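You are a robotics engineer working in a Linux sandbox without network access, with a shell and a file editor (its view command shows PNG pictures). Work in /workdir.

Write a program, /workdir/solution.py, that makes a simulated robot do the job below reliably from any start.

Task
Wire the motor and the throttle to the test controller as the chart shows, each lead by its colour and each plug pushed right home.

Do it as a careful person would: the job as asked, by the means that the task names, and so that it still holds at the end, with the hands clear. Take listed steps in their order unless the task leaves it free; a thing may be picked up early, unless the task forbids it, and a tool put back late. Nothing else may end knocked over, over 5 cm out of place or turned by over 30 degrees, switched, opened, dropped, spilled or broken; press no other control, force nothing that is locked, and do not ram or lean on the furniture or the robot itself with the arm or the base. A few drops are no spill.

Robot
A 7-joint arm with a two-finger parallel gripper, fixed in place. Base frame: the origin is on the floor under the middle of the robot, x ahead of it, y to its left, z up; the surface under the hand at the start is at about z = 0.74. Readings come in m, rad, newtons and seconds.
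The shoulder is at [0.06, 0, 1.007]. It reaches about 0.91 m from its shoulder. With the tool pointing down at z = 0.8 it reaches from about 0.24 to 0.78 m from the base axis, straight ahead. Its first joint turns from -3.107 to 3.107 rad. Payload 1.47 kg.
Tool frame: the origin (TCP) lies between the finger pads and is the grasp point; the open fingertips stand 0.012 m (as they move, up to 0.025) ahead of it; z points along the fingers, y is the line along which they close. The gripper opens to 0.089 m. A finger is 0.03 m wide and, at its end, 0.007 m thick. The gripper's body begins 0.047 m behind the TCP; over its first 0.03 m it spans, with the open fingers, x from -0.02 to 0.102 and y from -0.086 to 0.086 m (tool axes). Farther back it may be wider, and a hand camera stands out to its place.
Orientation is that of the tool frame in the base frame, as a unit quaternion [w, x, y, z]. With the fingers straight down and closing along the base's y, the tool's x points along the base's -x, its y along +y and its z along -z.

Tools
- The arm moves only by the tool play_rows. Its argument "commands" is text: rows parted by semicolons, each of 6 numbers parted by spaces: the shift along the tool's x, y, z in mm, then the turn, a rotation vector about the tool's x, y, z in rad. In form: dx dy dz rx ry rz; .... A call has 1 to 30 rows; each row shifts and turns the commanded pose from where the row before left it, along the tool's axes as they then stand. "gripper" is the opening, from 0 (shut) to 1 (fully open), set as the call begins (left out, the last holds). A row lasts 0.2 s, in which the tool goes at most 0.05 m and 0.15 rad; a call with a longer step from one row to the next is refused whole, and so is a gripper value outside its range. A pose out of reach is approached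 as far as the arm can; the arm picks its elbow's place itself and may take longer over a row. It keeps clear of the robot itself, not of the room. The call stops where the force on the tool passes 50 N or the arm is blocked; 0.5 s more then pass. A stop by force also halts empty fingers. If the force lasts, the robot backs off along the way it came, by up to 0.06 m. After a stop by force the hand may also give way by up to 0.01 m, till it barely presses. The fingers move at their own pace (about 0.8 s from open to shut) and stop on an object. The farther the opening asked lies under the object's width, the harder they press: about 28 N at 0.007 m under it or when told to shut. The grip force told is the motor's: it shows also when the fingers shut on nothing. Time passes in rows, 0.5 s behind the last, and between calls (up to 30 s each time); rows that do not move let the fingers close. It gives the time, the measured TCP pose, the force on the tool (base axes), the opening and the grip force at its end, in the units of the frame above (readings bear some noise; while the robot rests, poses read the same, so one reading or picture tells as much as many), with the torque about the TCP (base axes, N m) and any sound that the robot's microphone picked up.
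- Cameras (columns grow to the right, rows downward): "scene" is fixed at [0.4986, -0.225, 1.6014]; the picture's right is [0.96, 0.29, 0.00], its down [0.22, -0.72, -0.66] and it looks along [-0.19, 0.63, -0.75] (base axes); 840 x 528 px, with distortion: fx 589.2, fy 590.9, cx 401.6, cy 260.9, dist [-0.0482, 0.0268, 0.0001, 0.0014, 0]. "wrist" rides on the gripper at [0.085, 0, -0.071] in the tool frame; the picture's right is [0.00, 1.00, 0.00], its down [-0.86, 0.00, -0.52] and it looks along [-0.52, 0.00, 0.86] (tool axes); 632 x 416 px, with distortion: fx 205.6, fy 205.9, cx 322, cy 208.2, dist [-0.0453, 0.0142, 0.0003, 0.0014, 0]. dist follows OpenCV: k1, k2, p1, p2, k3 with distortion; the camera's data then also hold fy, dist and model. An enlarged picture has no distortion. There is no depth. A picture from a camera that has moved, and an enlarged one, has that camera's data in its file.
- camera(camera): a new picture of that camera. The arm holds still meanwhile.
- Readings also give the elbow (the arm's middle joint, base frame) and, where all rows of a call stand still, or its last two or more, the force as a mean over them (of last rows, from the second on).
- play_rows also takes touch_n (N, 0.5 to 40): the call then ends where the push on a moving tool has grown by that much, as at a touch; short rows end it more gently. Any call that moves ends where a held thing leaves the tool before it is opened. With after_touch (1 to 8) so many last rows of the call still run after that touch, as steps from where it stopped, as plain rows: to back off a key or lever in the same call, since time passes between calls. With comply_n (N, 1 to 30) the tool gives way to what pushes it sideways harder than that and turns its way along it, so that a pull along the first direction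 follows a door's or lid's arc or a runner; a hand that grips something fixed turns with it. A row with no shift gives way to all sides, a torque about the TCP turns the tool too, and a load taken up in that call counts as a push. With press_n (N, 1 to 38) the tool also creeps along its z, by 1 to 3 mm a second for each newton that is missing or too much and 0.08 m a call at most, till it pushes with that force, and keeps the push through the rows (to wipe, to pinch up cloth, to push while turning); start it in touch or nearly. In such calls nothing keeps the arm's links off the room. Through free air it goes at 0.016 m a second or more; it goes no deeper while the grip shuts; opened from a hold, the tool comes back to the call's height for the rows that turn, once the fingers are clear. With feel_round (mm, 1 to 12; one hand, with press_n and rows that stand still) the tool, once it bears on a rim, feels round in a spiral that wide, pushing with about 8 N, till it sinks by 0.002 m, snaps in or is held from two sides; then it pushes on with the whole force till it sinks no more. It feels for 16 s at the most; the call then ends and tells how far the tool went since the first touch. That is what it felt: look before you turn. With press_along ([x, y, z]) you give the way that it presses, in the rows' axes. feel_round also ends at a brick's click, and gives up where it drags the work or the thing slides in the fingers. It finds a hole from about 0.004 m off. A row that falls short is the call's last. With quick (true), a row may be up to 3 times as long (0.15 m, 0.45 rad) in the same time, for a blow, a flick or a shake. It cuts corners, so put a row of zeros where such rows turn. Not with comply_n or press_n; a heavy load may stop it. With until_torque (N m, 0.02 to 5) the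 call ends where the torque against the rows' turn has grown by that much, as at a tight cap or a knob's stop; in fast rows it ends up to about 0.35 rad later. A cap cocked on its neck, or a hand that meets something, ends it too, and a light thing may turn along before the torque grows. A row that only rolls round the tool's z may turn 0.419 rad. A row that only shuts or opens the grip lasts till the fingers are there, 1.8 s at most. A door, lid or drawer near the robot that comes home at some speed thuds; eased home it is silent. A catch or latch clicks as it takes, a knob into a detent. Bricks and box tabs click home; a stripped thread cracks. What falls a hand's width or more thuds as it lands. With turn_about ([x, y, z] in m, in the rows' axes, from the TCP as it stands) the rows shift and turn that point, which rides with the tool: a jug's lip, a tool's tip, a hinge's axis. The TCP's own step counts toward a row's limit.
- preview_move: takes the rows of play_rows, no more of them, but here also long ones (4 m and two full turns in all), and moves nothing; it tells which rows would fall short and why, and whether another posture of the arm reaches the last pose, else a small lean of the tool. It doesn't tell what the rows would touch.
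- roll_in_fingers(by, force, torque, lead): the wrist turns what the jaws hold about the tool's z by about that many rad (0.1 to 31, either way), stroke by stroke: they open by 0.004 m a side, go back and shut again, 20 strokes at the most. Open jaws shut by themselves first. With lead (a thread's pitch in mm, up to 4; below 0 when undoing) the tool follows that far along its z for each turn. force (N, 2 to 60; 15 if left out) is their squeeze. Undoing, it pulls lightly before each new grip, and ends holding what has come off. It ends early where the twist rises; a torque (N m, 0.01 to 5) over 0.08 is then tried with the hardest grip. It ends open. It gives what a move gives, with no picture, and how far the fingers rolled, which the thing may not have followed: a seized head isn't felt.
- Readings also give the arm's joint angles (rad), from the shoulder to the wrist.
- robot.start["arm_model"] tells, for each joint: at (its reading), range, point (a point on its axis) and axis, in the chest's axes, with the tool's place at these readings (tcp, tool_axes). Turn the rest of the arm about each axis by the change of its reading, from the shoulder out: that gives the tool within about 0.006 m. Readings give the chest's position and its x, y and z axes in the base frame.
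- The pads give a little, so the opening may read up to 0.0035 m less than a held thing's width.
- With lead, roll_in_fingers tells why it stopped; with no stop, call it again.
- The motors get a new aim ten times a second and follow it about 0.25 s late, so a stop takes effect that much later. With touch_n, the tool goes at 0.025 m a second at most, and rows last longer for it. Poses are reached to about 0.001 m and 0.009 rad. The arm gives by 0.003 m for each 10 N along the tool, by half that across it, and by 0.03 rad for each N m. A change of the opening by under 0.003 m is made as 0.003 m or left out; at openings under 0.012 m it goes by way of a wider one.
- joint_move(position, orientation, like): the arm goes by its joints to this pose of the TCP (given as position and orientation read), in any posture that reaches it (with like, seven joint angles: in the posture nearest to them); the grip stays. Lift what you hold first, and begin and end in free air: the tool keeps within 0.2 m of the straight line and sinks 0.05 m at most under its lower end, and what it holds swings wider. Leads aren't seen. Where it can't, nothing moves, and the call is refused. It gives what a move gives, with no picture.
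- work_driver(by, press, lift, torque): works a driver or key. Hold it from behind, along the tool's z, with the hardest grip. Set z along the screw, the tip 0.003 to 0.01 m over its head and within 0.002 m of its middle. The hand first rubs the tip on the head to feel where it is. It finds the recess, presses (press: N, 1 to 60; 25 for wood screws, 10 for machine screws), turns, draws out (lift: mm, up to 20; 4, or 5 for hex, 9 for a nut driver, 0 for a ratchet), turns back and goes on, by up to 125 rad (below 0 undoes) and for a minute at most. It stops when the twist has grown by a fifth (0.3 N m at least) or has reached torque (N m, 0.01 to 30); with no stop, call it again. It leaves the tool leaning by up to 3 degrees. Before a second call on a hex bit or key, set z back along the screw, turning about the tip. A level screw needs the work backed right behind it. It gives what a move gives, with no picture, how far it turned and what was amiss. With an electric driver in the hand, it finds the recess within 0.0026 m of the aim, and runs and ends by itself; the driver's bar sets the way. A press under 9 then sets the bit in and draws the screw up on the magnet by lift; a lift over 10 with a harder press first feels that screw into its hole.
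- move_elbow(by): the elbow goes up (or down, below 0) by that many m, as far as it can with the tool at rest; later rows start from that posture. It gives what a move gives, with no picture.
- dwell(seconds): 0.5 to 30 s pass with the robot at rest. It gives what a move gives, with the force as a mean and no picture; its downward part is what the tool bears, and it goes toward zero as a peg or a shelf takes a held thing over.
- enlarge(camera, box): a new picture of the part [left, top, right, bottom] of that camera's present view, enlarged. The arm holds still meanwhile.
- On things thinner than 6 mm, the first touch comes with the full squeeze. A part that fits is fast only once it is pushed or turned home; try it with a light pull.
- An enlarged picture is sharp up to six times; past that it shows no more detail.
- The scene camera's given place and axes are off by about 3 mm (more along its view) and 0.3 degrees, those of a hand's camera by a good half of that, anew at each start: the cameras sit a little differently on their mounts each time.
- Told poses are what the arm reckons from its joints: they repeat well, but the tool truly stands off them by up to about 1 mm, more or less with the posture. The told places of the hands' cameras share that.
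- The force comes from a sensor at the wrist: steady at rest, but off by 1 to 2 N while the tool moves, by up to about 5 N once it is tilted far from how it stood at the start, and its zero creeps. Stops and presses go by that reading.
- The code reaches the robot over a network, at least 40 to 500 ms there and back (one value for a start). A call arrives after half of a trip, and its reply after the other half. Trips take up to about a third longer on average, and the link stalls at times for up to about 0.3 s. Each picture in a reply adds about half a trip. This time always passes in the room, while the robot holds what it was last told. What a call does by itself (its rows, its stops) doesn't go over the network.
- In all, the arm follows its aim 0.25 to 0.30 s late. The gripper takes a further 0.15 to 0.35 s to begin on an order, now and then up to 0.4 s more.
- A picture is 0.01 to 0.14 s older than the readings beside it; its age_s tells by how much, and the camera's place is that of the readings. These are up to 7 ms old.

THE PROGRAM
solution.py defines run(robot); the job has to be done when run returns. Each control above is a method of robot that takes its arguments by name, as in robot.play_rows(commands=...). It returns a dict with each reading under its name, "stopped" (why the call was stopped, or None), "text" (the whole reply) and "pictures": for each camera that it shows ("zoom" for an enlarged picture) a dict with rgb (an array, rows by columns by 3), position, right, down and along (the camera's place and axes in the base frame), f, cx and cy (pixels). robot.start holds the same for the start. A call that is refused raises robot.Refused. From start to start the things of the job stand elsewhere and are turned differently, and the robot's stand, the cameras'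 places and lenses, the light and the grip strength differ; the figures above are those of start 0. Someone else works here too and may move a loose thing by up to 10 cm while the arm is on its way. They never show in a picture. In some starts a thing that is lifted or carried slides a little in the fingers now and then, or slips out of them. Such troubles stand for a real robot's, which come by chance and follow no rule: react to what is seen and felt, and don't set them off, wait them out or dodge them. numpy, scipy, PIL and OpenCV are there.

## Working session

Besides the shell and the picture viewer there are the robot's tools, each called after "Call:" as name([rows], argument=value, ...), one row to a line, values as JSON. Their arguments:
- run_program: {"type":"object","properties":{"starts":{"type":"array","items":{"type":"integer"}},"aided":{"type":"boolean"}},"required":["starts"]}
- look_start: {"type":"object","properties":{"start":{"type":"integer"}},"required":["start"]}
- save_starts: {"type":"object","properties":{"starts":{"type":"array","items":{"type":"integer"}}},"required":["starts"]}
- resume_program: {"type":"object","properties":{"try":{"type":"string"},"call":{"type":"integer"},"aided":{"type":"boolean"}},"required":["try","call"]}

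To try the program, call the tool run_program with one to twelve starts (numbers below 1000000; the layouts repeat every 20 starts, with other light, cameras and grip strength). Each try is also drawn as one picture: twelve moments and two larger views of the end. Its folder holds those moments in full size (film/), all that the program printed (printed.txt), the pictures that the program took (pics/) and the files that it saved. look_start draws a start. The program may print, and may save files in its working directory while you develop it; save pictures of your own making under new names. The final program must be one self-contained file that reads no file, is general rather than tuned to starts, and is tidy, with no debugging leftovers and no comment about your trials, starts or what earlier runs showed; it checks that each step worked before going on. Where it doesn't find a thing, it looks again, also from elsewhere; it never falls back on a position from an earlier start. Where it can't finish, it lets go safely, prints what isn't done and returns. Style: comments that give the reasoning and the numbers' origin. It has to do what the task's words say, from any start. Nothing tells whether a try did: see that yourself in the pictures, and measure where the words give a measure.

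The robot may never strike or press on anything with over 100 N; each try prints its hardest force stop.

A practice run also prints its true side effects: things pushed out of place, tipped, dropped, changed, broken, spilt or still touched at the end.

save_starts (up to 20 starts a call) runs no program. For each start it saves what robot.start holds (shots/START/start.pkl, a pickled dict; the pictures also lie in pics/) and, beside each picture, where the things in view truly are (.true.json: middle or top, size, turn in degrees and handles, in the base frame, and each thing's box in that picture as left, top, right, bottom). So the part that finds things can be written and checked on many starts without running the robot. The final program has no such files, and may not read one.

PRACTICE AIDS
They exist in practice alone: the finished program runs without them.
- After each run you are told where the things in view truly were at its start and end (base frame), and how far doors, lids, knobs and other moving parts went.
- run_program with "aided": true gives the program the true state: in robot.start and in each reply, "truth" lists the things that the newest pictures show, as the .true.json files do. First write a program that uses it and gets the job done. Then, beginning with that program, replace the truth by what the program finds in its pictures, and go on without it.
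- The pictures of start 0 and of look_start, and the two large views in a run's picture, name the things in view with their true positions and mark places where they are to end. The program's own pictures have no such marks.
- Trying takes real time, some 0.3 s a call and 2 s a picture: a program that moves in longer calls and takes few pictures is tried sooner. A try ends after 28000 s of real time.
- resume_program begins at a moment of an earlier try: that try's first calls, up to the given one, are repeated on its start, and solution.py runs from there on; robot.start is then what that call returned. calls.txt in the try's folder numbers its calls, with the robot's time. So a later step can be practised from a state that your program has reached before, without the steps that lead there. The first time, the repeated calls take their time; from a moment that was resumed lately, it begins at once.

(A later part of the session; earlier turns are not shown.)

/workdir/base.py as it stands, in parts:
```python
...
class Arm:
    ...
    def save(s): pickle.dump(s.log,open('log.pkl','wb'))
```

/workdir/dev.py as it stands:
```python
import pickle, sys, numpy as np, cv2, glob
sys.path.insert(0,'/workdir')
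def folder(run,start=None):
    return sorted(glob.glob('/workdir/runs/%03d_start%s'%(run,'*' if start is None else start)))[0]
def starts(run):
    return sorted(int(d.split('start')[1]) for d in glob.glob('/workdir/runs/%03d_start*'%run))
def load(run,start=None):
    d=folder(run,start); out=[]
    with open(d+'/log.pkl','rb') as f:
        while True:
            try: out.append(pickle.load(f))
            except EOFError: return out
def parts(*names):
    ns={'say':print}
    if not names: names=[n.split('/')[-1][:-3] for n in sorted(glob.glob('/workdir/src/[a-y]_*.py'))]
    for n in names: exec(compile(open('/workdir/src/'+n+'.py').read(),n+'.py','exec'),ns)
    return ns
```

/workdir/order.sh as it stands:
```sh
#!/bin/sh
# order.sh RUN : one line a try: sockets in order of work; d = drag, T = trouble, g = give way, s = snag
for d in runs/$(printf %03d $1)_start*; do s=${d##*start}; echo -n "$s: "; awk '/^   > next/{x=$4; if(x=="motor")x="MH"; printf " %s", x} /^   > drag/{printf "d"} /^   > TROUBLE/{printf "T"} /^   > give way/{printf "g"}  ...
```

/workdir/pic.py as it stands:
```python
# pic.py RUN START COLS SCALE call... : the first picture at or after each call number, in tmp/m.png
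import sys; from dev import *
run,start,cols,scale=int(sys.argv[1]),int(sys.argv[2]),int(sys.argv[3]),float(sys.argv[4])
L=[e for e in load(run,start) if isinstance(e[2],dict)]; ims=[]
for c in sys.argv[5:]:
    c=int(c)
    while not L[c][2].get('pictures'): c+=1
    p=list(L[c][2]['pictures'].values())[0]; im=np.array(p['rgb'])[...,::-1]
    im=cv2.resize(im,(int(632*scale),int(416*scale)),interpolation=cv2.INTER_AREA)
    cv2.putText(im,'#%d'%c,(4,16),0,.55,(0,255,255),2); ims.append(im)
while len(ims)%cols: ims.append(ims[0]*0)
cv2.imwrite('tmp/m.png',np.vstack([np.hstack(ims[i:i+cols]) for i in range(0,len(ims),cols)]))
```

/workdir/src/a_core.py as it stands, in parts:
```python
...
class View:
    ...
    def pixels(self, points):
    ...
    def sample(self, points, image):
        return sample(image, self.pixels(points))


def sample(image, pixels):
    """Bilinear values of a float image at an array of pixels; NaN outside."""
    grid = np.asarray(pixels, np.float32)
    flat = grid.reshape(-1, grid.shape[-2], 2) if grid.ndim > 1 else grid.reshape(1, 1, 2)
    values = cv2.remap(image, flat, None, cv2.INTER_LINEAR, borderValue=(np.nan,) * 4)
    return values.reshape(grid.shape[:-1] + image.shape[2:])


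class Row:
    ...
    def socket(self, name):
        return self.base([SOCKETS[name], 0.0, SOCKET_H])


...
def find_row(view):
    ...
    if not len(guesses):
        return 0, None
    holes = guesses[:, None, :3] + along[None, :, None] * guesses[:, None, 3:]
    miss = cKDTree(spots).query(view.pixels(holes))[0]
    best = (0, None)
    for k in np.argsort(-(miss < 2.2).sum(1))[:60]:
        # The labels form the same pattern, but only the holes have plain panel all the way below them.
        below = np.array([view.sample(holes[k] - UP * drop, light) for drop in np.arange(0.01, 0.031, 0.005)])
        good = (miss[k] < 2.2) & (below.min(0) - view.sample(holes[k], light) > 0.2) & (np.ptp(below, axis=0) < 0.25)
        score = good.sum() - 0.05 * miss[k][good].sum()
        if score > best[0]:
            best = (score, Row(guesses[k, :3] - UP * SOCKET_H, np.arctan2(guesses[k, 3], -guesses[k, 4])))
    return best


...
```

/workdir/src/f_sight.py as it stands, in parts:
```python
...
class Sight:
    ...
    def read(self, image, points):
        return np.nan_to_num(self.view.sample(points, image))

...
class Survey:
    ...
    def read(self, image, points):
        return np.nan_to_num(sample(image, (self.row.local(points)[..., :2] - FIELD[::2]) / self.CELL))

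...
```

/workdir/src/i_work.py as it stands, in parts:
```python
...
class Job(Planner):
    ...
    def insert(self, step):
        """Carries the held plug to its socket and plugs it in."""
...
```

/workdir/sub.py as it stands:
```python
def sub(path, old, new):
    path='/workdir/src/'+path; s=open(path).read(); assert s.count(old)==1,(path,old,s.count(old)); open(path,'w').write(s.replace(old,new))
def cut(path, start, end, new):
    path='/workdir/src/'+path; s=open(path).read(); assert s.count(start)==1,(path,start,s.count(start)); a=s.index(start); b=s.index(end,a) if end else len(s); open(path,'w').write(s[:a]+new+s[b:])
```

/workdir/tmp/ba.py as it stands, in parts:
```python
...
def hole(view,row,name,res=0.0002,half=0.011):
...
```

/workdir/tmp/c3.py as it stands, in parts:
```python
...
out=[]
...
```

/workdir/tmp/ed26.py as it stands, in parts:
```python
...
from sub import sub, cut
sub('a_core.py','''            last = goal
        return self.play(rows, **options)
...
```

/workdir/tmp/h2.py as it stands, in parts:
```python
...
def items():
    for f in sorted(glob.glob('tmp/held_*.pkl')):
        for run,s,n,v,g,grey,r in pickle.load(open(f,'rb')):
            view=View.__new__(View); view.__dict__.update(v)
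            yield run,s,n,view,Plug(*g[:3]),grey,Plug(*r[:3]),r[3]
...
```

Call:
run_program(starts=[220,222,224,225,229,230,234,238,223,252,256,251])

```text
start 220: the program ran to its end; ended at 24 s after 20 calls; force stops 0; side effects: none; picture: runs/027_start220/film.png
truly, at the start (base frame, m): yellow lead middle [0.158, 0.416, 0.743]; yellow plug middle [0.151, 0.54, 0.747], turned -16.0 degrees; yellow plug middle [0.228, 0.518, 0.747], turned -16.0 degrees; green lead middle [0.08, 0.54, 0.743]; green plug middle [0.107, 0.66, 0.747], turned -31.0 degrees; green plug middle [0.175, 0.619, 0.747], turned -31.0 degrees; blue lead middle [0.259, 0.378, 0.746]; blue plug middle [0.327, 0.479, 0.747], turned -55.0 degrees; blue plug middle [0.373, 0.414, 0.747], turned -55.0 degrees; white lead middle [0.279, 0.252, 0.743]; white plug middle [0.325, 0.369, 0.747], turned -40.0 degrees; white plug middle [0.386, 0.317, 0.747], turned -40.0 degrees; red lead middle [0.445, 0.135, 0.743]; red plug middle [0.515, 0.24, 0.747], turned -52.0 degrees; red plug middle [0.564, 0.177, 0.747], turned -52.0 degrees
truly, at the end (base frame, m): yellow lead middle [0.158, 0.416, 0.743]; yellow plug middle [0.151, 0.54, 0.747], turned -16.0 degrees; yellow plug middle [0.228, 0.518, 0.747], turned -16.0 degrees; green lead middle [0.08, 0.54, 0.743]; green plug middle [0.107, 0.66, 0.747], turned -31.0 degrees; green plug middle [0.175, 0.619, 0.747], turned -31.0 degrees; blue lead middle [0.259, 0.378, 0.746]; blue plug middle [0.327, 0.479, 0.747], turned -55.0 degrees; blue plug middle [0.373, 0.414, 0.747], turned -55.0 degrees; white lead middle [0.279, 0.252, 0.743]; white plug middle [0.325, 0.369, 0.747], turned -40.0 degrees; white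 plug middle [0.386, 0.317, 0.747], turned -40.0 degrees; red lead middle [0.445, 0.135, 0.743]; red plug middle [0.515, 0.24, 0.747], turned -52.0 degrees; red plug middle [0.564, 0.177, 0.747], turned -52.0 degrees
Giving up: the sockets can't be measured.
Sockets not seen to be wired: U, V, W, motor HALL, A, B, C, HALL, SPEED, OUT.

start 222: the program ran to its end; ended at 1149 s after 670 calls; force stops 0; side effects: none; picture: runs/027_start222/film.png
truly, at the start (base frame, m): yellow lead middle [0.342, 0.313, 0.744]; yellow plug middle [0.462, 0.285, 0.747], turned -122.0 degrees; yellow plug middle [0.42, 0.217, 0.747], turned -122.0 degrees; green lead middle [0.436, 0.42, 0.743]; green plug middle [0.551, 0.466, 0.747], turned -87.0 degrees; green plug middle [0.555, 0.387, 0.747], turned -86.0 degrees; blue lead middle [0.386, 0.237, 0.743]; blue plug middle [0.509, 0.226, 0.747], turned -114.0 degrees; blue plug middle [0.477, 0.153, 0.747], turned -114.0 degrees; white lead middle [0.307, 0.021, 0.743]; white plug middle [0.416, 0.082, 0.747], turned -79.0 degrees; white plug middle [0.431, 0.004, 0.747], turned -79.0 degrees; red lead middle [0.381, -0.208, 0.743]; red plug middle [0.485, -0.138, 0.747], turned -74.0 degrees; red plug middle [0.507, -0.215, 0.747], turned -74.0 degrees
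truly, at the end (base frame, m): yellow lead middle [0.439, 0.252, 0.761]; yellow plug middle [0.546, 0.351, 0.78], turned -89.0 degrees; yellow plug middle [0.546, 0.148, 0.78], turned -91.0 degrees; green lead middle [0.446, 0.185, 0.763]; green plug middle [0.546, 0.307, 0.779], turned -90.0 degrees; green plug middle [0.546, 0.06, 0.78], turned -90.0 degrees; blue lead middle [0.435, 0.182, 0.757]; blue plug middle [0.546, 0.263, 0.78], turned -90.0 degrees; blue plug middle [0.546, 0.104, 0.78], turned -90.0 degrees; white lead middle [0.439, 0.118, 0.761]; white plug middle [0.547, 0.219, 0.78], turned -90.0 degrees; white plug middle [0.547, 0.016, 0.78], turned -90.0 degrees; red lead middle [0.431, -0.069, 0.76]; red plug middle [0.548, -0.028, 0.78], turned -90.0 degrees; red plug middle [0.548, -0.115, 0.78], turned -90.0 degrees; wiring chart middle [0.858, 0.006, 0.928], turned -95.0 degrees
All ten plugs are home.

start 224: the program ran to its end; ended at 979 s after 559 calls; force stops 0; side effects: none; picture: runs/027_start224/film.png
truly, at the start (base frame, m): yellow lead middle [0.279, 0.489, 0.743]; yellow plug middle [0.351, 0.595, 0.747], turned -59.0 degrees; yellow plug middle [0.392, 0.526, 0.747], turned -59.0 degrees; green lead middle [0.123, 0.544, 0.743]; green plug middle [0.23, 0.606, 0.747], turned -79.0 degrees; green plug middle [0.246, 0.528, 0.747], turned -79.0 degrees; blue lead middle [0.397, 0.353, 0.743]; blue plug middle [0.476, 0.448, 0.747], turned -59.0 degrees; blue plug middle [0.518, 0.38, 0.747], turned -59.0 degrees; white lead middle [0.36, 0.273, 0.744]; white plug middle [0.444, 0.367, 0.747], turned -60.0 degrees; white plug middle [0.483, 0.297, 0.747], turned -60.0 degrees; red lead middle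 [0.732, 0.083, 0.743]; red plug middle [0.761, 0.206, 0.747], turned -32.0 degrees; red plug middle [0.829, 0.164, 0.747], turned -32.0 degrees
truly, at the end (base frame, m): yellow lead middle [0.352, 0.483, 0.759]; yellow plug middle [0.35, 0.634, 0.78], turned -45.0 degrees; yellow plug middle [0.493, 0.491, 0.78], turned -45.0 degrees; green lead middle [0.396, 0.446, 0.765]; green plug middle [0.381, 0.603, 0.78], turned -45.0 degrees; green plug middle [0.555, 0.429, 0.78], turned -45.0 degrees; blue lead middle [0.388, 0.439, 0.76]; blue plug middle [0.412, 0.572, 0.78], turned -45.0 degrees; blue plug middle [0.524, 0.46, 0.78], turned -45.0 degrees; white lead middle [0.438, 0.395, 0.76]; white plug middle [0.444, 0.542, 0.78], turned -45.0 degrees; white plug middle [0.588, 0.399, 0.78], turned -45.0 degrees; red lead middle [0.566, 0.256, 0.76]; red plug middle [0.619, 0.368, 0.78], turned -45.0 degrees; red plug middle [0.681, 0.306, 0.78], turned -45.0 degrees
All ten plugs are home.

start 225: the program ran to its end; ended at 994 s after 532 calls; force stops 0; side effects: none; picture: runs/027_start225/film.png
truly, at the start (base frame, m): yellow lead middle [0.285, 0.357, 0.743]; yellow plug middle [0.341, 0.467, 0.747], turned -46.0 degrees; yellow plug middle [0.397, 0.41, 0.747], turned -46.0 degrees; green lead middle [0.162, 0.544, 0.743]; green plug middle [0.263, 0.616, 0.747], turned -73.0 degrees; green plug middle [0.286, 0.54, 0.747], turned -73.0 degrees; blue lead middle [0.381, 0.227, 0.743]; blue plug middle [0.456, 0.325, 0.747], turned -56.0 degrees; blue plug middle [0.501, 0.258, 0.747], turned -56.0 degrees; white lead middle [0.49, 0.194, 0.743]; white plug middle [0.591, 0.273, 0.747], turned -75.0 degrees; white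 plug middle [0.612, 0.196, 0.747], turned -75.0 degrees; red lead middle [0.647, 0.078, 0.743]; red plug middle [0.739, 0.164, 0.747], turned -66.0 degrees; red plug middle [0.772, 0.091, 0.747], turned -66.0 degrees
truly, at the end (base frame, m): yellow lead middle [0.347, 0.416, 0.759]; yellow plug middle [0.35, 0.563, 0.78], turned -45.0 degrees; yellow plug middle [0.493, 0.42, 0.78], turned -46.0 degrees; green lead middle [0.396, 0.376, 0.764]; green plug middle [0.381, 0.532, 0.78], turned -45.0 degrees; green plug middle [0.555, 0.358, 0.78], turned -45.0 degrees; blue lead middle [0.389, 0.367, 0.759]; blue plug middle [0.412, 0.501, 0.78], turned -45.0 degrees; blue plug middle [0.524, 0.389, 0.78], turned -45.0 degrees; white lead middle [0.443, 0.32, 0.76]; white plug middle [0.444, 0.471, 0.78], turned -45.0 degrees; white plug middle [0.588, 0.328, 0.78], turned -45.0 degrees; red lead middle [0.565, 0.185, 0.76]; red plug middle [0.619, 0.297, 0.78], turned -45.0 degrees; red plug middle [0.681, 0.236, 0.78], turned -45.0 degrees
All ten plugs are home.

start 229: the program ran to its end; ended at 1197 s after 586 calls; force stops 0; side effects: none; picture: runs/027_start229/film.png
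truly, at the start (base frame, m): yellow lead middle [0.226, 0.452, 0.743]; yellow plug middle [0.32, 0.532, 0.747], turned -69.0 degrees; yellow plug middle [0.349, 0.457, 0.747], turned -69.0 degrees; green lead middle [0.21, 0.627, 0.743]; green plug middle [0.247, 0.745, 0.747], turned -36.0 degrees; green plug middle [0.312, 0.698, 0.747], turned -36.0 degrees; blue lead middle [0.364, 0.396, 0.743]; blue plug middle [0.449, 0.485, 0.747], turned -62.0 degrees; blue plug middle [0.486, 0.414, 0.747], turned -62.0 degrees; white lead middle [0.466, 0.202, 0.743]; white plug middle [0.513, 0.318, 0.747], turned -40.0 degrees; white plug middle [0.574, 0.266, 0.747], turned -40.0 degrees; red lead middle [0.676, 0.098, 0.743]; red plug middle [0.659, 0.223, 0.747], turned -11.0 degrees; red plug middle [0.737, 0.208, 0.747], turned -11.0 degrees
truly, at the end (base frame, m): yellow lead middle [0.347, 0.486, 0.759]; yellow plug middle [0.35, 0.634, 0.78], turned -45.0 degrees; yellow plug middle [0.493, 0.491, 0.78], turned -45.0 degrees; green lead middle [0.396, 0.448, 0.764]; green plug middle [0.381, 0.603, 0.78], turned -45.0 degrees; green plug middle [0.555, 0.428, 0.78], turned -45.0 degrees; blue lead middle [0.387, 0.441, 0.759]; blue plug middle [0.412, 0.572, 0.78], turned -45.0 degrees; blue plug middle [0.524, 0.459, 0.78], turned -45.0 degrees; white lead middle [0.439, 0.394, 0.76]; white plug middle [0.444, 0.542, 0.78], turned -45.0 degrees; white plug middle [0.588, 0.398, 0.78], turned -45.0 degrees; red lead middle [0.565, 0.256, 0.76]; red plug middle [0.619, 0.368, 0.78], turned -45.0 degrees; red plug middle [0.681, 0.306, 0.78], turned -45.0 degrees; wiring chart middle [0.88, 0.552, 0.928], turned -56.0 degrees
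All ten plugs are home.

start 230: the program ran to its end; ended at 891 s after 531 calls; force stops 0; side effects: none; picture: runs/027_start230/film.png
truly, at the start (base frame, m): yellow lead middle [0.231, 0.455, 0.743]; yellow plug middle [0.315, 0.546, 0.747], turned -62.0 degrees; yellow plug middle [0.353, 0.475, 0.747], turned -62.0 degrees; green lead middle [0.095, 0.601, 0.743]; green plug middle [0.194, 0.675, 0.747], turned -72.0 degrees; green plug middle [0.218, 0.599, 0.747], turned -72.0 degrees; blue lead middle [0.367, 0.37, 0.743]; blue plug middle [0.424, 0.48, 0.747], turned -46.0 degrees; blue plug middle [0.48, 0.423, 0.747], turned -46.0 degrees; white lead middle [0.453, 0.263, 0.743]; white plug middle [0.531, 0.361, 0.747], turned -57.0 degrees; white plug middle [0.574, 0.294, 0.747], turned -57.0 degrees; red lead middle [0.514, 0.173, 0.743]; red plug middle [0.606, 0.258, 0.747], turned -66.0 degrees; red plug middle [0.639, 0.185, 0.747], turned -66.0 degrees
truly, at the end (base frame, m): yellow lead middle [0.312, 0.521, 0.759]; yellow plug middle [0.314, 0.669, 0.78], turned -44.0 degrees; yellow plug middle [0.458, 0.526, 0.78], turned -45.0 degrees; green lead middle [0.361, 0.481, 0.765]; green plug middle [0.345, 0.638, 0.78], turned -45.0 degrees; green plug middle [0.52, 0.464, 0.78], turned -45.0 degrees; blue lead middle [0.354, 0.472, 0.759]; blue plug middle [0.376, 0.607, 0.78], turned -45.0 degrees; blue plug middle [0.489, 0.495, 0.78], turned -45.0 degrees; white lead middle [0.405, 0.428, 0.761]; white plug middle [0.409, 0.577, 0.78], turned -44.0 degrees; white plug middle [0.552, 0.434, 0.78], turned -45.0 degrees; red lead middle [0.53, 0.291, 0.76]; red plug middle [0.584, 0.403, 0.78], turned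 -45.0 degrees; red plug middle [0.645, 0.342, 0.78], turned -45.0 degrees
All ten plugs are home.

start 234: the program ran to its end; ended at 1021 s after 563 calls; force stops 0; side effects: none; picture: runs/027_start234/film.png
truly, at the start (base frame, m): yellow lead middle [0.271, 0.322, 0.743]; yellow plug middle [0.282, 0.445, 0.747], turned -24.0 degrees; yellow plug middle [0.355, 0.413, 0.747], turned -24.0 degrees; green lead middle [0.161, 0.442, 0.743]; green plug middle [0.194, 0.561, 0.747], turned -35.0 degrees; green plug middle [0.26, 0.516, 0.747], turned -35.0 degrees; blue lead middle [0.373, 0.274, 0.743]; blue plug middle [0.461, 0.361, 0.747], turned -64.0 degrees; blue plug middle [0.496, 0.289, 0.747], turned -64.0 degrees; white lead middle [0.476, 0.174, 0.743]; white plug middle [0.55, 0.275, 0.747], turned -55.0 degrees; white plug middle [0.596, 0.209, 0.747], turned -55.0 degrees; red lead middle [0.633, -0.055, 0.743]; red plug middle [0.608, 0.069, 0.747], turned -7.0 degrees; red plug middle [0.688, 0.059, 0.747], turned -7.0 degrees
truly, at the end (base frame, m): yellow lead middle [0.313, 0.379, 0.759]; yellow plug middle [0.314, 0.528, 0.78], turned -45.0 degrees; yellow plug middle [0.458, 0.385, 0.78], turned -45.0 degrees; green lead middle [0.361, 0.34, 0.764]; green plug middle [0.345, 0.497, 0.78], turned -45.0 degrees; green plug middle [0.52, 0.322, 0.78], turned -45.0 degrees; blue lead middle [0.355, 0.331, 0.757]; blue plug middle [0.377, 0.466, 0.78], turned -45.0 degrees; blue plug middle [0.489, 0.354, 0.78], turned -45.0 degrees; white lead middle [0.404, 0.287, 0.761]; white plug middle [0.409, 0.436, 0.78], turned -45.0 degrees; white plug middle [0.552, 0.293, 0.78], turned -46.0 degrees; red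 lead middle [0.53, 0.15, 0.76]; red plug middle [0.584, 0.262, 0.78], turned -45.0 degrees; red plug middle [0.645, 0.2, 0.78], turned -45.0 degrees
All ten plugs are home.

start 238: the program ran to its end; ended at 835 s after 530 calls; force stops 0; side effects: none; picture: runs/027_start238/film.png
truly, at the start (base frame, m): yellow lead middle [0.394, 0.142, 0.743]; yellow plug middle [0.522, 0.173, 0.747], turned -120.0 degrees; yellow plug middle [0.482, 0.104, 0.747], turned -120.0 degrees; green lead middle [0.3, 0.229, 0.743]; green plug middle [0.423, 0.246, 0.747], turned -101.0 degrees; green plug middle [0.408, 0.168, 0.747], turned -101.0 degrees; blue lead middle [0.382, -0.042, 0.743]; blue plug middle [0.479, 0.033, 0.747], turned -68.0 degrees; blue plug middle [0.507, -0.042, 0.747], turned -74.0 degrees; white lead middle [0.341, -0.139, 0.743]; white plug middle [0.461, -0.123, 0.747], turned -103.0 degrees; white plug middle [0.454, -0.2, 0.747], turned -106.0 degrees; red lead middle [0.365, -0.303, 0.743]; red plug middle [0.491, -0.315, 0.747], turned -114.0 degrees; red plug middle [0.458, -0.388, 0.747], turned -114.0 degrees
truly, at the end (base frame, m): yellow lead middle [0.449, 0.078, 0.761]; yellow plug middle [0.546, 0.201, 0.78], turned -90.0 degrees; yellow plug middle [0.546, -0.002, 0.78], turned -91.0 degrees; green lead middle [0.446, 0.033, 0.762]; green plug middle [0.546, 0.157, 0.78], turned -90.0 degrees; green plug middle [0.546, -0.09, 0.78], turned -91.0 degrees; blue lead middle [0.435, 0.032, 0.757]; blue plug middle [0.546, 0.113, 0.78], turned -90.0 degrees; blue plug middle [0.546, -0.046, 0.78], turned -90.0 degrees; white lead middle [0.439, -0.032, 0.761]; white plug middle [0.547, 0.069,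 0.78], turned -90.0 degrees; white plug middle [0.547, -0.134, 0.78], turned -90.0 degrees; red lead middle [0.431, -0.219, 0.76]; red plug middle [0.548, -0.178, 0.78], turned -90.0 degrees; red plug middle [0.548, -0.265, 0.78], turned -90.0 degrees; wiring chart middle [0.868, -0.222, 0.928], turned -84.0 degrees
All ten plugs are home.

start 223: the program ran to its end; ended at 1028 s after 558 calls; force stops 0; side effects: none; picture: runs/027_start223/film.png
truly, at the start (base frame, m): yellow lead middle [0.197, 0.496, 0.743]; yellow plug middle [0.298, 0.568, 0.747], turned -73.0 degrees; yellow plug middle [0.321, 0.491, 0.747], turned -73.0 degrees; green lead middle [0.158, 0.727, 0.743]; green plug middle [0.257, 0.802, 0.747], turned -72.0 degrees; green plug middle [0.282, 0.726, 0.747], turned -72.0 degrees; blue lead middle [0.363, 0.406, 0.743]; blue plug middle [0.416, 0.518, 0.747], turned -44.0 degrees; blue plug middle [0.473, 0.462, 0.747], turned -44.0 degrees; white lead middle [0.437, 0.253, 0.743]; white plug middle [0.525, 0.342, 0.747], turned -63.0 degrees; white plug middle [0.561, 0.271, 0.747], turned -63.0 degrees; red lead middle [0.636, 0.115, 0.743]; red plug middle [0.631, 0.24, 0.747], turned -16.0 degrees; red plug middle [0.707, 0.218, 0.747], turned -16.0 degrees
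truly, at the end (base frame, m): yellow lead middle [0.326, 0.517, 0.764]; yellow plug middle [0.314, 0.669, 0.779], turned -45.0 degrees; yellow plug middle [0.458, 0.526, 0.78], turned -45.0 degrees; green lead middle [0.359, 0.485, 0.764]; green plug middle [0.346, 0.638, 0.78], turned -45.0 degrees; green plug middle [0.52, 0.464, 0.78], turned -45.0 degrees; blue lead middle [0.355, 0.472, 0.758]; blue plug middle [0.377, 0.607, 0.78], turned -45.0 degrees; blue plug middle [0.489, 0.495, 0.78], turned -45.0 degrees; white lead middle [0.404, 0.429, 0.761]; white plug middle [0.409, 0.577, 0.78], turned -45.0 degrees; white plug middle [0.553, 0.434, 0.78], turned -45.0 degrees; red lead middle [0.53, 0.291, 0.76]; red plug middle [0.584, 0.403, 0.78], turned -45.0 degrees; red plug middle [0.646, 0.341, 0.78], turned -45.0 degrees
All ten plugs are home.

start 252: the program ran to its end; ended at 1351 s after 648 calls; force stops 0; side effects: none; picture: runs/027_start252/film.png
truly, at the start (base frame, m): yellow lead middle [0.187, 0.443, 0.744]; yellow plug middle [0.232, 0.558, 0.747], turned -39.0 degrees; yellow plug middle [0.294, 0.506, 0.747], turned -41.0 degrees; green lead middle [0.018, 0.466, 0.743]; green plug middle [0.08, 0.573, 0.747], turned -49.0 degrees; green plug middle [0.133, 0.513, 0.747], turned -49.0 degrees; blue lead middle [0.231, 0.375, 0.744]; blue plug middle [0.323, 0.455, 0.747], turned -66.0 degrees; blue plug middle [0.356, 0.383, 0.747], turned -69.0 degrees; white lead middle [0.443, 0.18, 0.743]; white plug middle [0.453, 0.3, 0.747], turned -18.0 degrees; white plug middle [0.529, 0.276, 0.747], turned -18.0 degrees; red lead middle [0.499, 0.057, 0.743]; red plug middle [0.493, 0.183, 0.747], turned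 -16.0 degrees; red plug middle [0.57, 0.161, 0.747], turned -16.0 degrees
truly, at the end (base frame, m): yellow lead middle [0.206, 0.486, 0.759]; yellow plug middle [0.208, 0.634, 0.78], turned -45.0 degrees; yellow plug middle [0.352, 0.491, 0.78], turned -45.0 degrees; green lead middle [0.257, 0.444, 0.761]; green plug middle [0.239, 0.603, 0.78], turned -44.0 degrees; green plug middle [0.414, 0.429, 0.78], turned -46.0 degrees; blue lead middle [0.245, 0.441, 0.757]; blue plug middle [0.27, 0.572, 0.78], turned -45.0 degrees; blue plug middle [0.383, 0.46, 0.78], turned -45.0 degrees; white lead middle [0.296, 0.397, 0.76]; white plug middle [0.303, 0.542, 0.78], turned -45.0 degrees; white plug middle [0.446, 0.399, 0.78], turned -45.0 degrees; red lead middle [0.424, 0.256, 0.76]; red plug middle [0.478, 0.368, 0.78], turned -45.0 degrees; red plug middle [0.539, 0.306, 0.78], turned -45.0 degrees
Trying again: the yellow plug has slid in the fingers.
All ten plugs are home.

start 256: the program ran to its end; ended at 1115 s after 602 calls; force stops 0; side effects: none; picture: runs/027_start256/film.png
truly, at the start (base frame, m): yellow lead middle [0.162, 0.395, 0.743]; yellow plug middle [0.205, 0.511, 0.747], turned -40.0 degrees; yellow plug middle [0.267, 0.46, 0.747], turned -40.0 degrees; green lead middle [0.075, 0.623, 0.743]; green plug middle [0.143, 0.726, 0.747], turned -52.0 degrees; green plug middle [0.192, 0.662, 0.747], turned -53.0 degrees; blue lead middle [0.316, 0.309, 0.743]; blue plug middle [0.4, 0.4, 0.747], turned -62.0 degrees; blue plug middle [0.438, 0.33, 0.747], turned -62.0 degrees; white lead middle [0.465, 0.147, 0.744]; white plug middle [0.493, 0.273, 0.747], turned -24.0 degrees; white plug middle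 [0.561, 0.223, 0.747], turned -32.0 degrees; red lead middle [0.546, 0.094, 0.743]; red plug middle [0.62, 0.195, 0.747], turned -52.0 degrees; red plug middle [0.667, 0.131, 0.747], turned -56.0 degrees
truly, at the end (base frame, m): yellow lead middle [0.242, 0.45, 0.759]; yellow plug middle [0.244, 0.599, 0.78], turned -45.0 degrees; yellow plug middle [0.387, 0.455, 0.78], turned -45.0 degrees; green lead middle [0.289, 0.414, 0.763]; green plug middle [0.275, 0.567, 0.78], turned -45.0 degrees; green plug middle [0.449, 0.393, 0.78], turned -46.0 degrees; blue lead middle [0.282, 0.404, 0.758]; blue plug middle [0.306, 0.536, 0.78], turned -45.0 degrees; blue plug middle [0.418, 0.424, 0.78], turned -45.0 degrees; white lead middle [0.335, 0.357, 0.76]; white plug middle [0.338, 0.507, 0.78], turned -45.0 degrees; white plug middle [0.482, 0.363, 0.78], turned -45.0 degrees; red lead middle [0.459, 0.221, 0.76]; red plug middle [0.513, 0.332, 0.78], turned -45.0 degrees; red plug middle [0.575, 0.271, 0.78], turned -45.0 degrees; wiring chart middle [0.706, 0.6, 0.928], turned -41.0 degrees
Trying again: the fingers didn't close on the blue cord alone.
All ten plugs are home.

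start 251: the program ran to its end; ended at 1164 s after 630 calls; force stops 0; side effects: none; picture: runs/027_start251/film.png
truly, at the start (base frame, m): yellow lead middle [0.215, 0.433, 0.743]; yellow plug middle [0.229, 0.546, 0.747], turned -15.0 degrees; yellow plug middle [0.306, 0.525, 0.747], turned -15.0 degrees; green lead middle [0.103, 0.631, 0.743]; green plug middle [0.124, 0.753, 0.747], turned -29.0 degrees; green plug middle [0.194, 0.714, 0.747], turned -29.0 degrees; blue lead middle [0.249, 0.34, 0.743]; blue plug middle [0.299, 0.453, 0.747], turned -43.0 degrees; blue plug middle [0.358, 0.399, 0.747], turned -43.0 degrees; white lead middle [0.335, 0.221, 0.743]; white plug middle [0.374, 0.341, 0.747], turned -36.0 degrees; white plug middle [0.438, 0.293, 0.747], turned -36.0 degrees; red lead middle [0.559, 0.175, 0.743]; red plug middle [0.656, 0.255, 0.747], turned -69.0 degrees; red plug middle [0.685, 0.181, 0.747], turned -69.0 degrees
truly, at the end (base frame, m): yellow lead middle [0.209, 0.486, 0.76]; yellow plug middle [0.208, 0.634, 0.78], turned -45.0 degrees; yellow plug middle [0.352, 0.491, 0.78], turned -45.0 degrees; green lead middle [0.248, 0.462, 0.765]; green plug middle [0.239, 0.603, 0.78], turned -45.0 degrees; green plug middle [0.414, 0.429, 0.78], turned -45.0 degrees; blue lead middle [0.249, 0.437, 0.758]; blue plug middle [0.27, 0.572, 0.78], turned -45.0 degrees; blue plug middle [0.383, 0.46, 0.78], turned -45.0 degrees; white lead middle [0.297, 0.394, 0.761]; white plug middle [0.303, 0.542, 0.78], turned -44.0 degrees; white plug middle [0.446, 0.399, 0.78], turned -45.0 degrees; red lead middle [0.424, 0.256, 0.76]; red plug middle [0.478, 0.368, 0.78], turned -45.0 degrees; red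 plug middle [0.539, 0.306, 0.78], turned -45.0 degrees
All ten plugs are home.
```

```bash
cd /workdir; cut -c1-210 runs/027_start220/out.txt; ./order.sh 27; grep -h "rough row" runs/0{19,23,27}_*/out.txt | awk '{printf "%.1f ", $4}'; python3 pic.py 27 220 2 0.8 $(grep -E '^#[0-9]+ (enlarge|camera)' runs/027_start220/out.txt | sed 's/^#//; s/ .*//' | tr '\n' ' ')
```

```text
   > rough row 8.819174733069323
#1 t=5.1 {'position': [0.556394684071563, 0.21083925861244984, 1.0095800157250974], 'orientation': [np.float64(0.04981817425381573), np.float64(0.9163903953691602), np.float64(-0.37840660197687914), np.float64(
#2 t=6.6 {'commands': '2 rows', 'gripper': 0.33707865168539325} p=[0.5565, 0.2114, 1.0095] F=[0.0, -0.2, 0.0] T=[0.03, 0.0, 0.01] w=0.0304 g=0.1 J=[0.67, 0.15, -0.18, 1.77, -0.24, 1.15, 1.36]  (2.3s)
#3 t=7.4 {'commands': '1 rows'} p=[0.5566, 0.2114, 1.0096] F=[-0.2, -0.1, 0.0] T=[0.0, -0.04, 0.01] w=0.0304 g=0.1 J=[0.67, 0.15, -0.18, 1.77, -0.24, 1.15, 1.36] mean force: [-0.08, -0.1, -0.03] (1.0s)
#4 t=8.2 {'commands': '1 rows', 'gripper': 0.33707865168539325} p=[0.5566, 0.2114, 1.0096] F=[-0.2, -0.2, -0.1] T=[0.02, -0.04, 0.01] w=0.0304 g=0.0 J=[0.67, 0.15, -0.18, 1.77, -0.24, 1.15, 1.36] mean force: [-
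#5 enlarge {'camera': 'wrist', 'box': [268, 211, 374, 281]} 
   > camera [5.89 0.55 0.8 ] [5.50596052e-05 8.70978388e-05]
#6 t=9.4 {'position': [0.5423663430409853, 0.2248063079689755, 1.0], 'orientation': [np.float64(0.08909952567766952), np.float64(0.8987594676355282), np.float64(-0.37112623382036214), np.float64(0.2157730577014
#7 t=11.0 {'commands': '5 rows', 'gripper': 1.0} p=[0.5416, 0.2249, 0.9481] F=[0.0, -0.2, -0.2] T=[0.03, -0.02, 0.02] w=0.0889 g=0.1 J=[0.75, 0.17, -0.15, 1.97, -0.54, 0.99, 1.67] mean force: [0.09, -0.09, -0.1
#8 t=11.8 {'commands': '1 rows'} p=[0.5417, 0.2248, 0.9481] F=[0.0, 0.0, -0.2] T=[0.0, -0.02, 0.01] w=0.0889 g=0.1 J=[0.75, 0.17, -0.15, 1.97, -0.54, 0.99, 1.67] mean force: [0.02, -0.14, -0.06] (1.5s)
#9 enlarge {'camera': 'wrist', 'box': [79, 0, 565, 320]} 
#10 t=13.0 {'commands': '3 rows'} p=[0.5418, 0.2242, 1.0006] F=[-0.1, 0.0, 0.0] T=[0.0, -0.03, 0.0] w=0.0889 g=0.0 J=[0.75, 0.11, -0.14, 1.89, -0.5, 1.11, 1.61]  (1.1s)
#11 t=14.4 {'position': [0.49288446798099067, 0.21762689012718042, 1.0], 'orientation': [np.float64(0.0890995256776695), np.float64(0.8987594676355282), np.float64(-0.37112623382036203), np.float64(0.2157730577
#12 t=16.2 {'commands': '6 rows', 'gripper': 1.0} p=[0.4927, 0.2178, 0.9182] F=[0.0, -0.1, 0.1] T=[0.02, -0.01, 0.02] w=0.0889 g=0.0 J=[0.24, 0.07, 0.41, 2.16, -0.62, 0.95, 1.81] mean force: [0.2, -0.08, -0.37]
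#13 t=17.0 {'commands': '1 rows'} p=[0.4927, 0.2178, 0.9183] F=[0.1, 0.0, -0.1] T=[0.0, -0.01, 0.01] w=0.0889 g=0.0 J=[0.24, 0.07, 0.41, 2.16, -0.62, 0.95, 1.81] mean force: [0.05, -0.1, -0.05] (1.3s)
#14 enlarge {'camera': 'wrist', 'box': [44, 0, 530, 320]} 
#15 t=18.5 {'commands': '4 rows'} p=[0.4919, 0.2182, 1.0005] F=[-0.2, -0.4, -0.1] T=[0.04, -0.04, 0.03] w=0.0889 g=0.1 J=[0.25, -0.03, 0.41, 2.04, -0.5, 1.12, 1.67]  (1.5s)
#16 t=20.1 {'position': [0.5918482181009799, 0.23198572581077057, 1.0], 'orientation': [np.float64(0.08909952567766952), np.float64(0.8987594676355282), np.float64(-0.37112623382036214), np.float64(0.2157730577
#17 t=21.5 {'commands': '4 rows', 'gripper': 1.0} p=[0.5907, 0.2314, 0.9779] F=[-0.1, -0.1, -0.1] T=[0.02, -0.03, 0.02] w=0.0889 g=0.0 J=[0.84, 0.28, -0.31, 1.75, -0.44, 1.04, 1.53] mean force: [0.06, -0.14, -0
#18 t=22.3 {'commands': '1 rows'} p=[0.5907, 0.2315, 0.978] F=[-0.2, 0.0, -0.2] T=[-0.01, -0.06, 0.01] w=0.0889 g=0.0 J=[0.84, 0.28, -0.31, 1.75, -0.44, 1.04, 1.53] mean force: [-0.17, -0.19, -0.15] (1.3s)
#19 enlarge {'camera': 'wrist', 'box': [107, 0, 593, 320]} 
#20 t=24.0 {'commands': '3 rows', 'touch_n': 3} p=[0.5912, 0.2315, 1.0008] F=[0.1, -0.1, -0.1] T=[0.02, -0.01, 0.01] w=0.0889 g=0.0 J=[0.84, 0.27, -0.31, 1.71, -0.43, 1.1, 1.51]  (1.5s)
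220: 
222:  U B A W HALL MH Cdd C Vdd Vddg Vddg V SPEED OUT
223:  A B Wdd W U MH HALL C V SPEED OUT
224:  U A MH Wdd W B HALL C V SPEED OUT
225:  A U W B MH HALL C V SPEED OUT
229:  U A B Wdd W MH HALL Cdd C V SPEED OUT
230:  U W A B MH HALL SPEED OUT C V
234:  U W A B MH HALLdd HALL C V SPEED OUT
238:  B C U A W MH HALL V SPEED OUT
251:  B Cdd C V U W Add A MH HALL SPEEDL SPEED OUT
252:  B C U W V Add Add Add AT A MH HALL SPEED OUT
256:  A WddT Wdd W B C V U MH HALL SPEED OUT
4.9 2.0 9.8 7.9 5.0 6.9 9.9 8.8 5.9 7.9 8.9 7.9 7.9 6.9 7.9 5.9 8.8 4.9 9.8 3.9 3.9 3.0 6.9 9.8 8.8 5.0 8.8 9.8 8.8 7.8 7.9 7.9 9.8 9.9 8.9 9.8 6.9 9.7 7.9 3.0 8.8 
```

View /workdir/tmp/m.png

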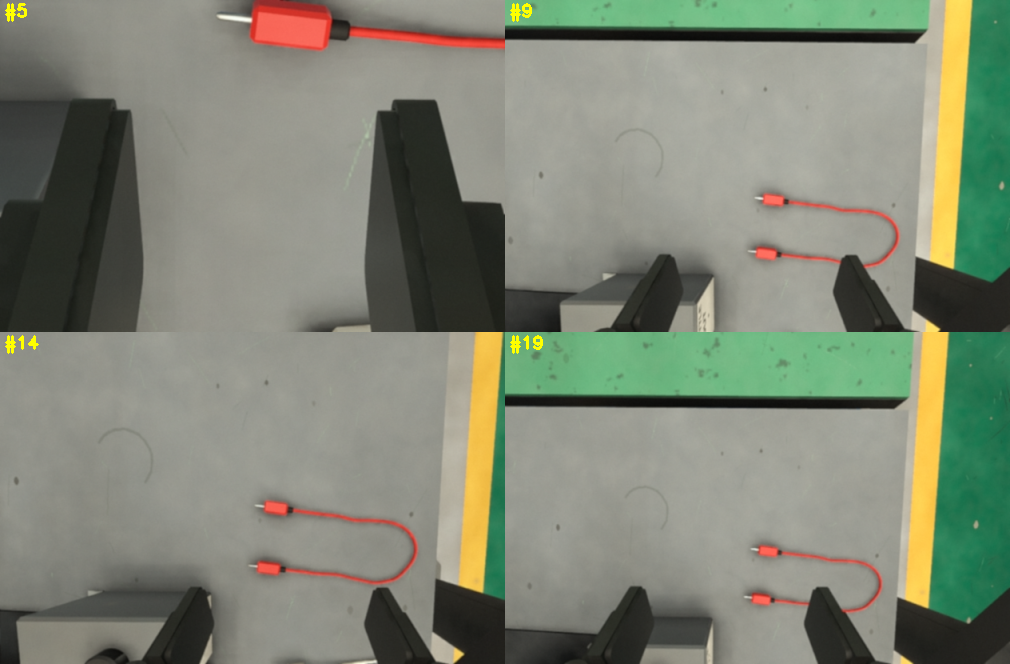

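```bash
cd /workdir && cat > tmp/r1.py <<'EOF'
import sys; sys.path.insert(0,'.')
from dev import *
ns=parts()
S=pickle.load(open(folder(27,220)+'/log.pkl','rb'))[2]
ims=[]
for name,p in S['pictures'].items():
    v=ns['View'](p); sc,row=ns['find_row'](v); print(name,v.at.round(2),sc,row and (row.origin.round(3),np.degrees(row.yaw)))
    im=cv2.resize(v.rgb,None,fx=1.4,fy=1.4)
    if row:
        for k in ns['SOCKETS']:
            u=v.pixels(row.socket(k))*1.4; cv2.circle(im,tuple(int(x) for x in u),6,(255,0,255),1)
    ims.append(im)
W=max(i.shape[1] for i in ims)
cv2.imwrite('tmp/m.png',np.vstack([np.pad(i,((0,0),(0,W-i.shape[1]),(0,0))) for i in ims])[...,::-1])
EOF
python3 tmp/r1.py
```

```text
scene [-0.36  0.67  1.53] 8.819174733069323 (array([0.686, 0.08 , 0.74 ]), np.float64(-44.874559754908475))
wrist [0.34 0.18 1.16] 4.962996200998269 (array([0.352, 0.515, 0.74 ]), np.float64(44.63842348996923))
```

View /workdir/tmp/m.png

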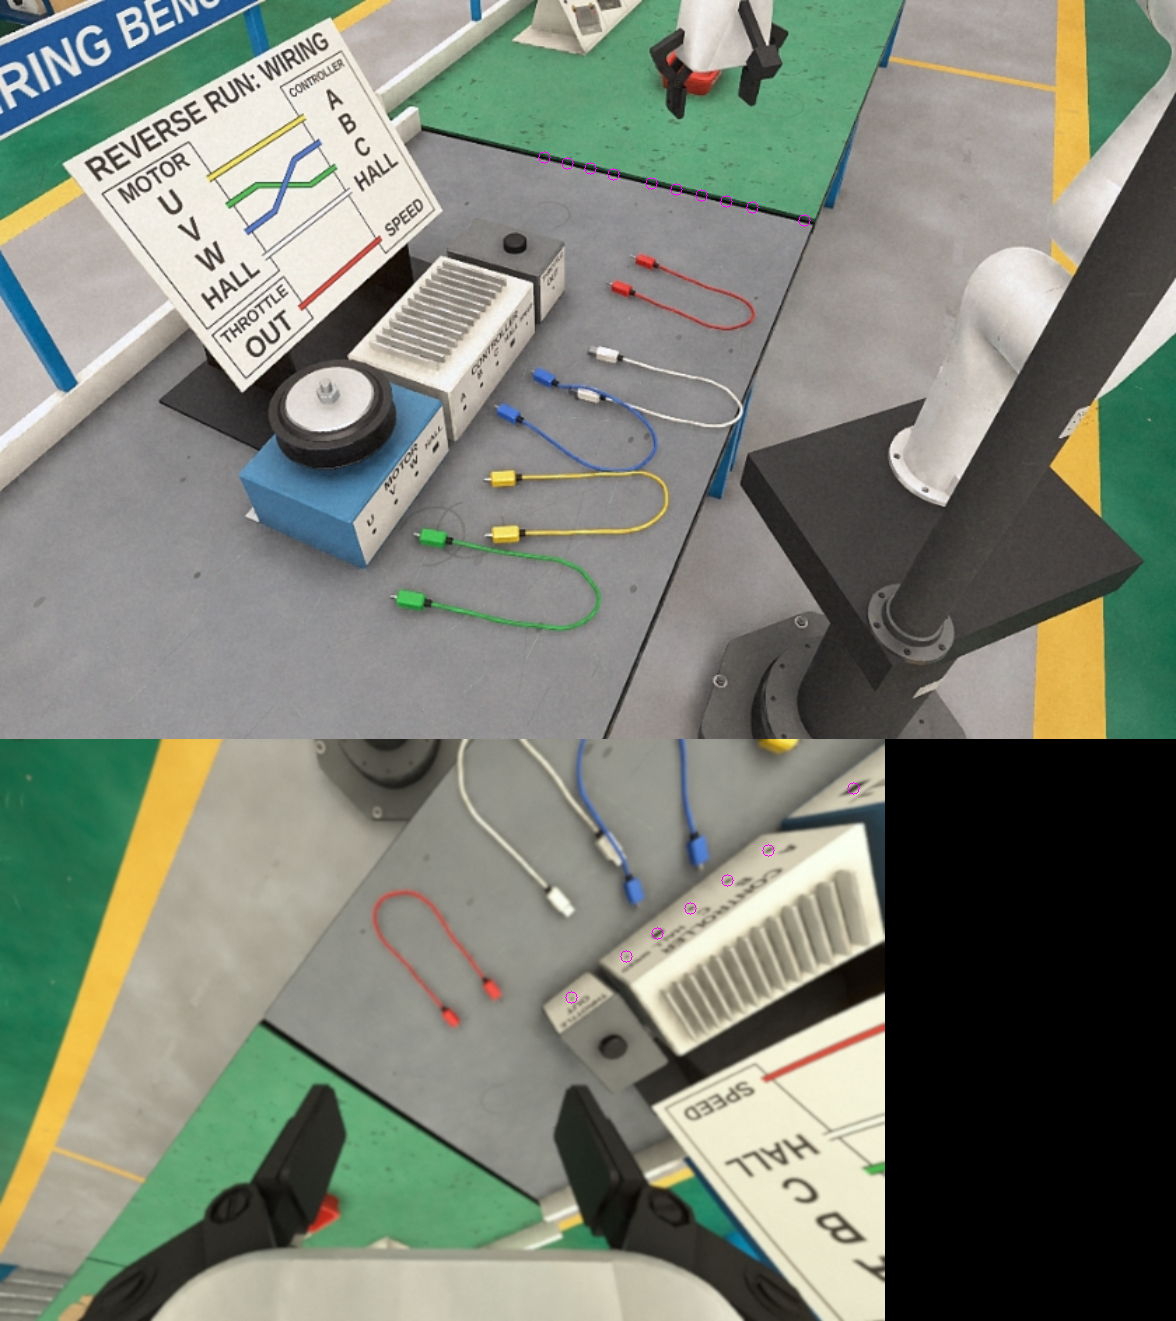

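```bash
cd /workdir && cat > tmp/ed28.py <<'EOF'
import sys; sys.path.insert(0,'/workdir')
from sub import sub, cut
sub('a_core.py','''        good = (miss[k] < 2.2) & (below.min(0) - view.sample(holes[k], light) > 0.2) & (np.ptp(below, axis=0) < 0.25)
''','''        # Grain makes spots along a dark line, too, but that goes on halfway to the next hole.
        beside = np.array([view.sample(holes[k] + guesses[k, 3:] * aside, light) for aside in (-0.016, 0.016)])
        depth = np.vstack([below, beside]).min(0) - view.sample(holes[k], light)
        good = (miss[k] < 2.2) & (depth > 0.2) & (np.ptp(below, axis=0) < 0.25)
''')
EOF
cp src/a_core.py tmp/a_core_027.py; python3 tmp/ed28.py; cat > tmp/r2.py <<'EOF'
import sys,re; sys.path.insert(0,'.')
from dev import *
ns=parts(); old={}; exec(open('tmp/a_core_027.py').read(),old)
truth={}
for d in sorted(glob.glob('runs/0{19}*')+glob.glob('runs/019_*')+glob.glob('runs/023_*')+glob.glob('runs/027_*')):
    m=re.search(r'> row \S+ \[(.*?)\] (\S+)',open(d+'/out.txt').read())
    if m: truth[int(d.split('start')[1])%20]=(np.array(m.group(1).split(),float),float(m.group(2)))
print(len(truth))
S={}
for d in glob.glob('shots/*/start.pkl'): S[int(d.split('/')[1])]=d
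for r in (11,14,19,23,27):
    for d in glob.glob('runs/%03d_*/log.pkl'%r): S[int(d.split('start')[1].split('/')[0])]=d
res=[]
for k in sorted(S):
    s=pickle.load(open(S[k],'rb')); s=s[2] if isinstance(s,tuple) else s
    o,y=truth[k%20]; line=[k]
    for n in (old,ns):
        for name in ('scene','wrist'):
            sc,row=n['find_row'](n['View'](s['pictures'][name]))
            ok=row is not None and np.linalg.norm(row.origin-o)<0.06 and abs(np.degrees(row.yaw)-y)<5
            line+= [sc,ok]
    res.append(line)
res=np.array(res,float); np.save('tmp/r2.npy',res)
for j,nm in ((1,'old scene'),(3,'old wrist'),(5,'new scene'),(7,'new wrist')):
    print(nm,'right',np.bincount(np.rint(res[res[:,j+1]>0,j]).astype(int),minlength=11),'wrong',np.bincount(np.rint(res[res[:,j+1]==0,j]).astype(int),minlength=11))
print(len(res),'both right>3.5',((res[:,5]>3.5)&(res[:,7]>3.5)&(res[:,6]>0)&(res[:,8]>0)).sum())
EOF
time python3 tmp/r2.py
```

```text
20
old scene right [ 0  0  0  2  6  4  9  5 32 20 41] wrong [ 0  2 16 14  0  1  0  0  0  1  0]
old wrist right [ 0  0  2  9  8 21 24 33 21  6  2] wrong [ 0  3 19  5  0  0  0  0  0  0  0]
new scene right [ 0  0  1  2  7  4  9  5 32 20 41] wrong [ 0  2 21  8  0  0  0  0  1  0  0]
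new wrist right [ 0  1  2  9  8 21 29 28 20  6  2] wrong [ 0  3 18  5  1  0  0  0  0  0  0]
153 both right>3.5 85
real	0m16.957s
user	0m16.846s
sys	0m0.177s
```

```bash
cd /workdir && python3 - <<'EOF'
import numpy as np
r=np.load('tmp/r2.npy')
print(r[((r[:,5]>3.5)&(r[:,6]==0))|((r[:,7]>3.5)&(r[:,8]==0))|((r[:,1]>3.5)&(r[:,2]==0))].round(1))
EOF
python3 tmp/r1.py; python3 - <<'EOF'
import cv2
im=cv2.imread('/workdir/tmp/m.png'); cv2.imwrite('/workdir/tmp/m.png',cv2.resize(im[110:260,480:860],None,fx=3,fy=3,interpolation=cv2.INTER_NEAREST))
EOF
```

```text
[[ 12.    3.9   1.    4.9   1.    3.9   1.    4.    0. ]
 [201.    4.8   0.    6.9   1.    3.9   1.    6.9   1. ]
 [220.    8.8   0.    5.    1.    7.9   0.    5.    1. ]]
scene [-0.36  0.67  1.53] 7.912992921253609 (array([0.687, 0.081, 0.74 ]), np.float64(-45.0091234091905))
wrist [0.34 0.18 1.16] 4.962996200998269 (array([0.352, 0.515, 0.74 ]), np.float64(44.63842348996923))
```

View /workdir/tmp/m.png

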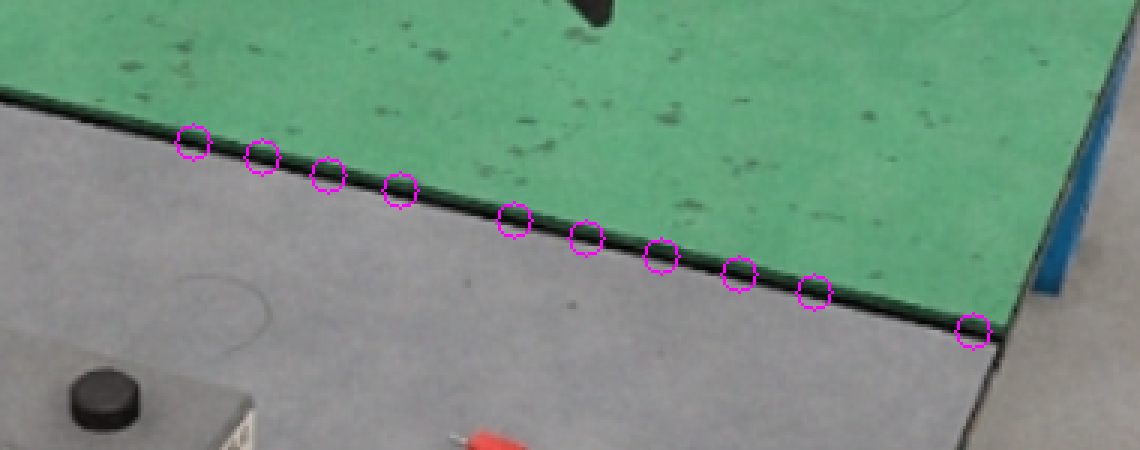

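```bash
cd /workdir && cat > tmp/ed29.py <<'EOF'
import sys; sys.path.insert(0,'/workdir')
from sub import sub, cut
cut('a_core.py','        # Grain makes spots along','        score = good.sum()','''        # A dark line breaks up into spots, too, but it leaves no panel between them.
        beside = np.array([view.sample(holes[k] + guesses[k, 3:] * aside, light) for aside in (-0.016, 0.016)])
        plain = (np.ptp(below, axis=0) < 0.25) & (beside.min(0) > below.min(0) - 0.3)
        good = (miss[k] < 2.2) & plain & (below.min(0) - view.sample(holes[k], light) > 0.2)
''')
EOF
python3 tmp/ed29.py; python3 tmp/r2.py; python3 tmp/r1.py; grep -h -A12 "rough row [0-4]" runs/0{14,19,23,27}_*/out.txt | grep -E "rough row" | tr '\n' ' '
```

```text
20
old scene right [ 0  0  0  2  6  4  9  5 32 20 41] wrong [ 0  2 16 14  0  1  0  0  0  1  0]
old wrist right [ 0  0  2  9  8 21 24 33 21  6  2] wrong [ 0  3 19  5  0  0  0  0  0  0  0]
new scene right [ 0  0  1  2  7  4  9  5 33 20 41] wrong [ 0  3 20  8  0  0  0  0  0  0  0]
new wrist right [ 0  1  1  9  8 21 29 28 20  6  2] wrong [ 0  3 19  5  1  0  0  0  0  0  0]
153 both right>3.5 86
scene [-0.36  0.67  1.53] 7.853960947980656 (array([0.342, 0.52 , 0.74 ]), np.float64(44.8003925167967))
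wrist [0.34 0.18 1.16] 4.962996200998269 (array([0.352, 0.515, 0.74 ]), np.float64(44.63842348996923))
   > rough row 2.980693787951141    > rough row 8.845594000976417    > rough row 4.91388779085204    > rough row 1.9999999999959708    > rough row 9.771823747837203    > rough row 4.952347485197073    > rough row 4.932428646335223    > rough row 3.945203726931214    > rough row 3.918250568250224    > rough row 2.9777667274099513    > rough row 6.9082802305708375    > rough row 4.9645615066769135    > rough row 2.9916714965188653    > rough row 8.829098338496774 
```

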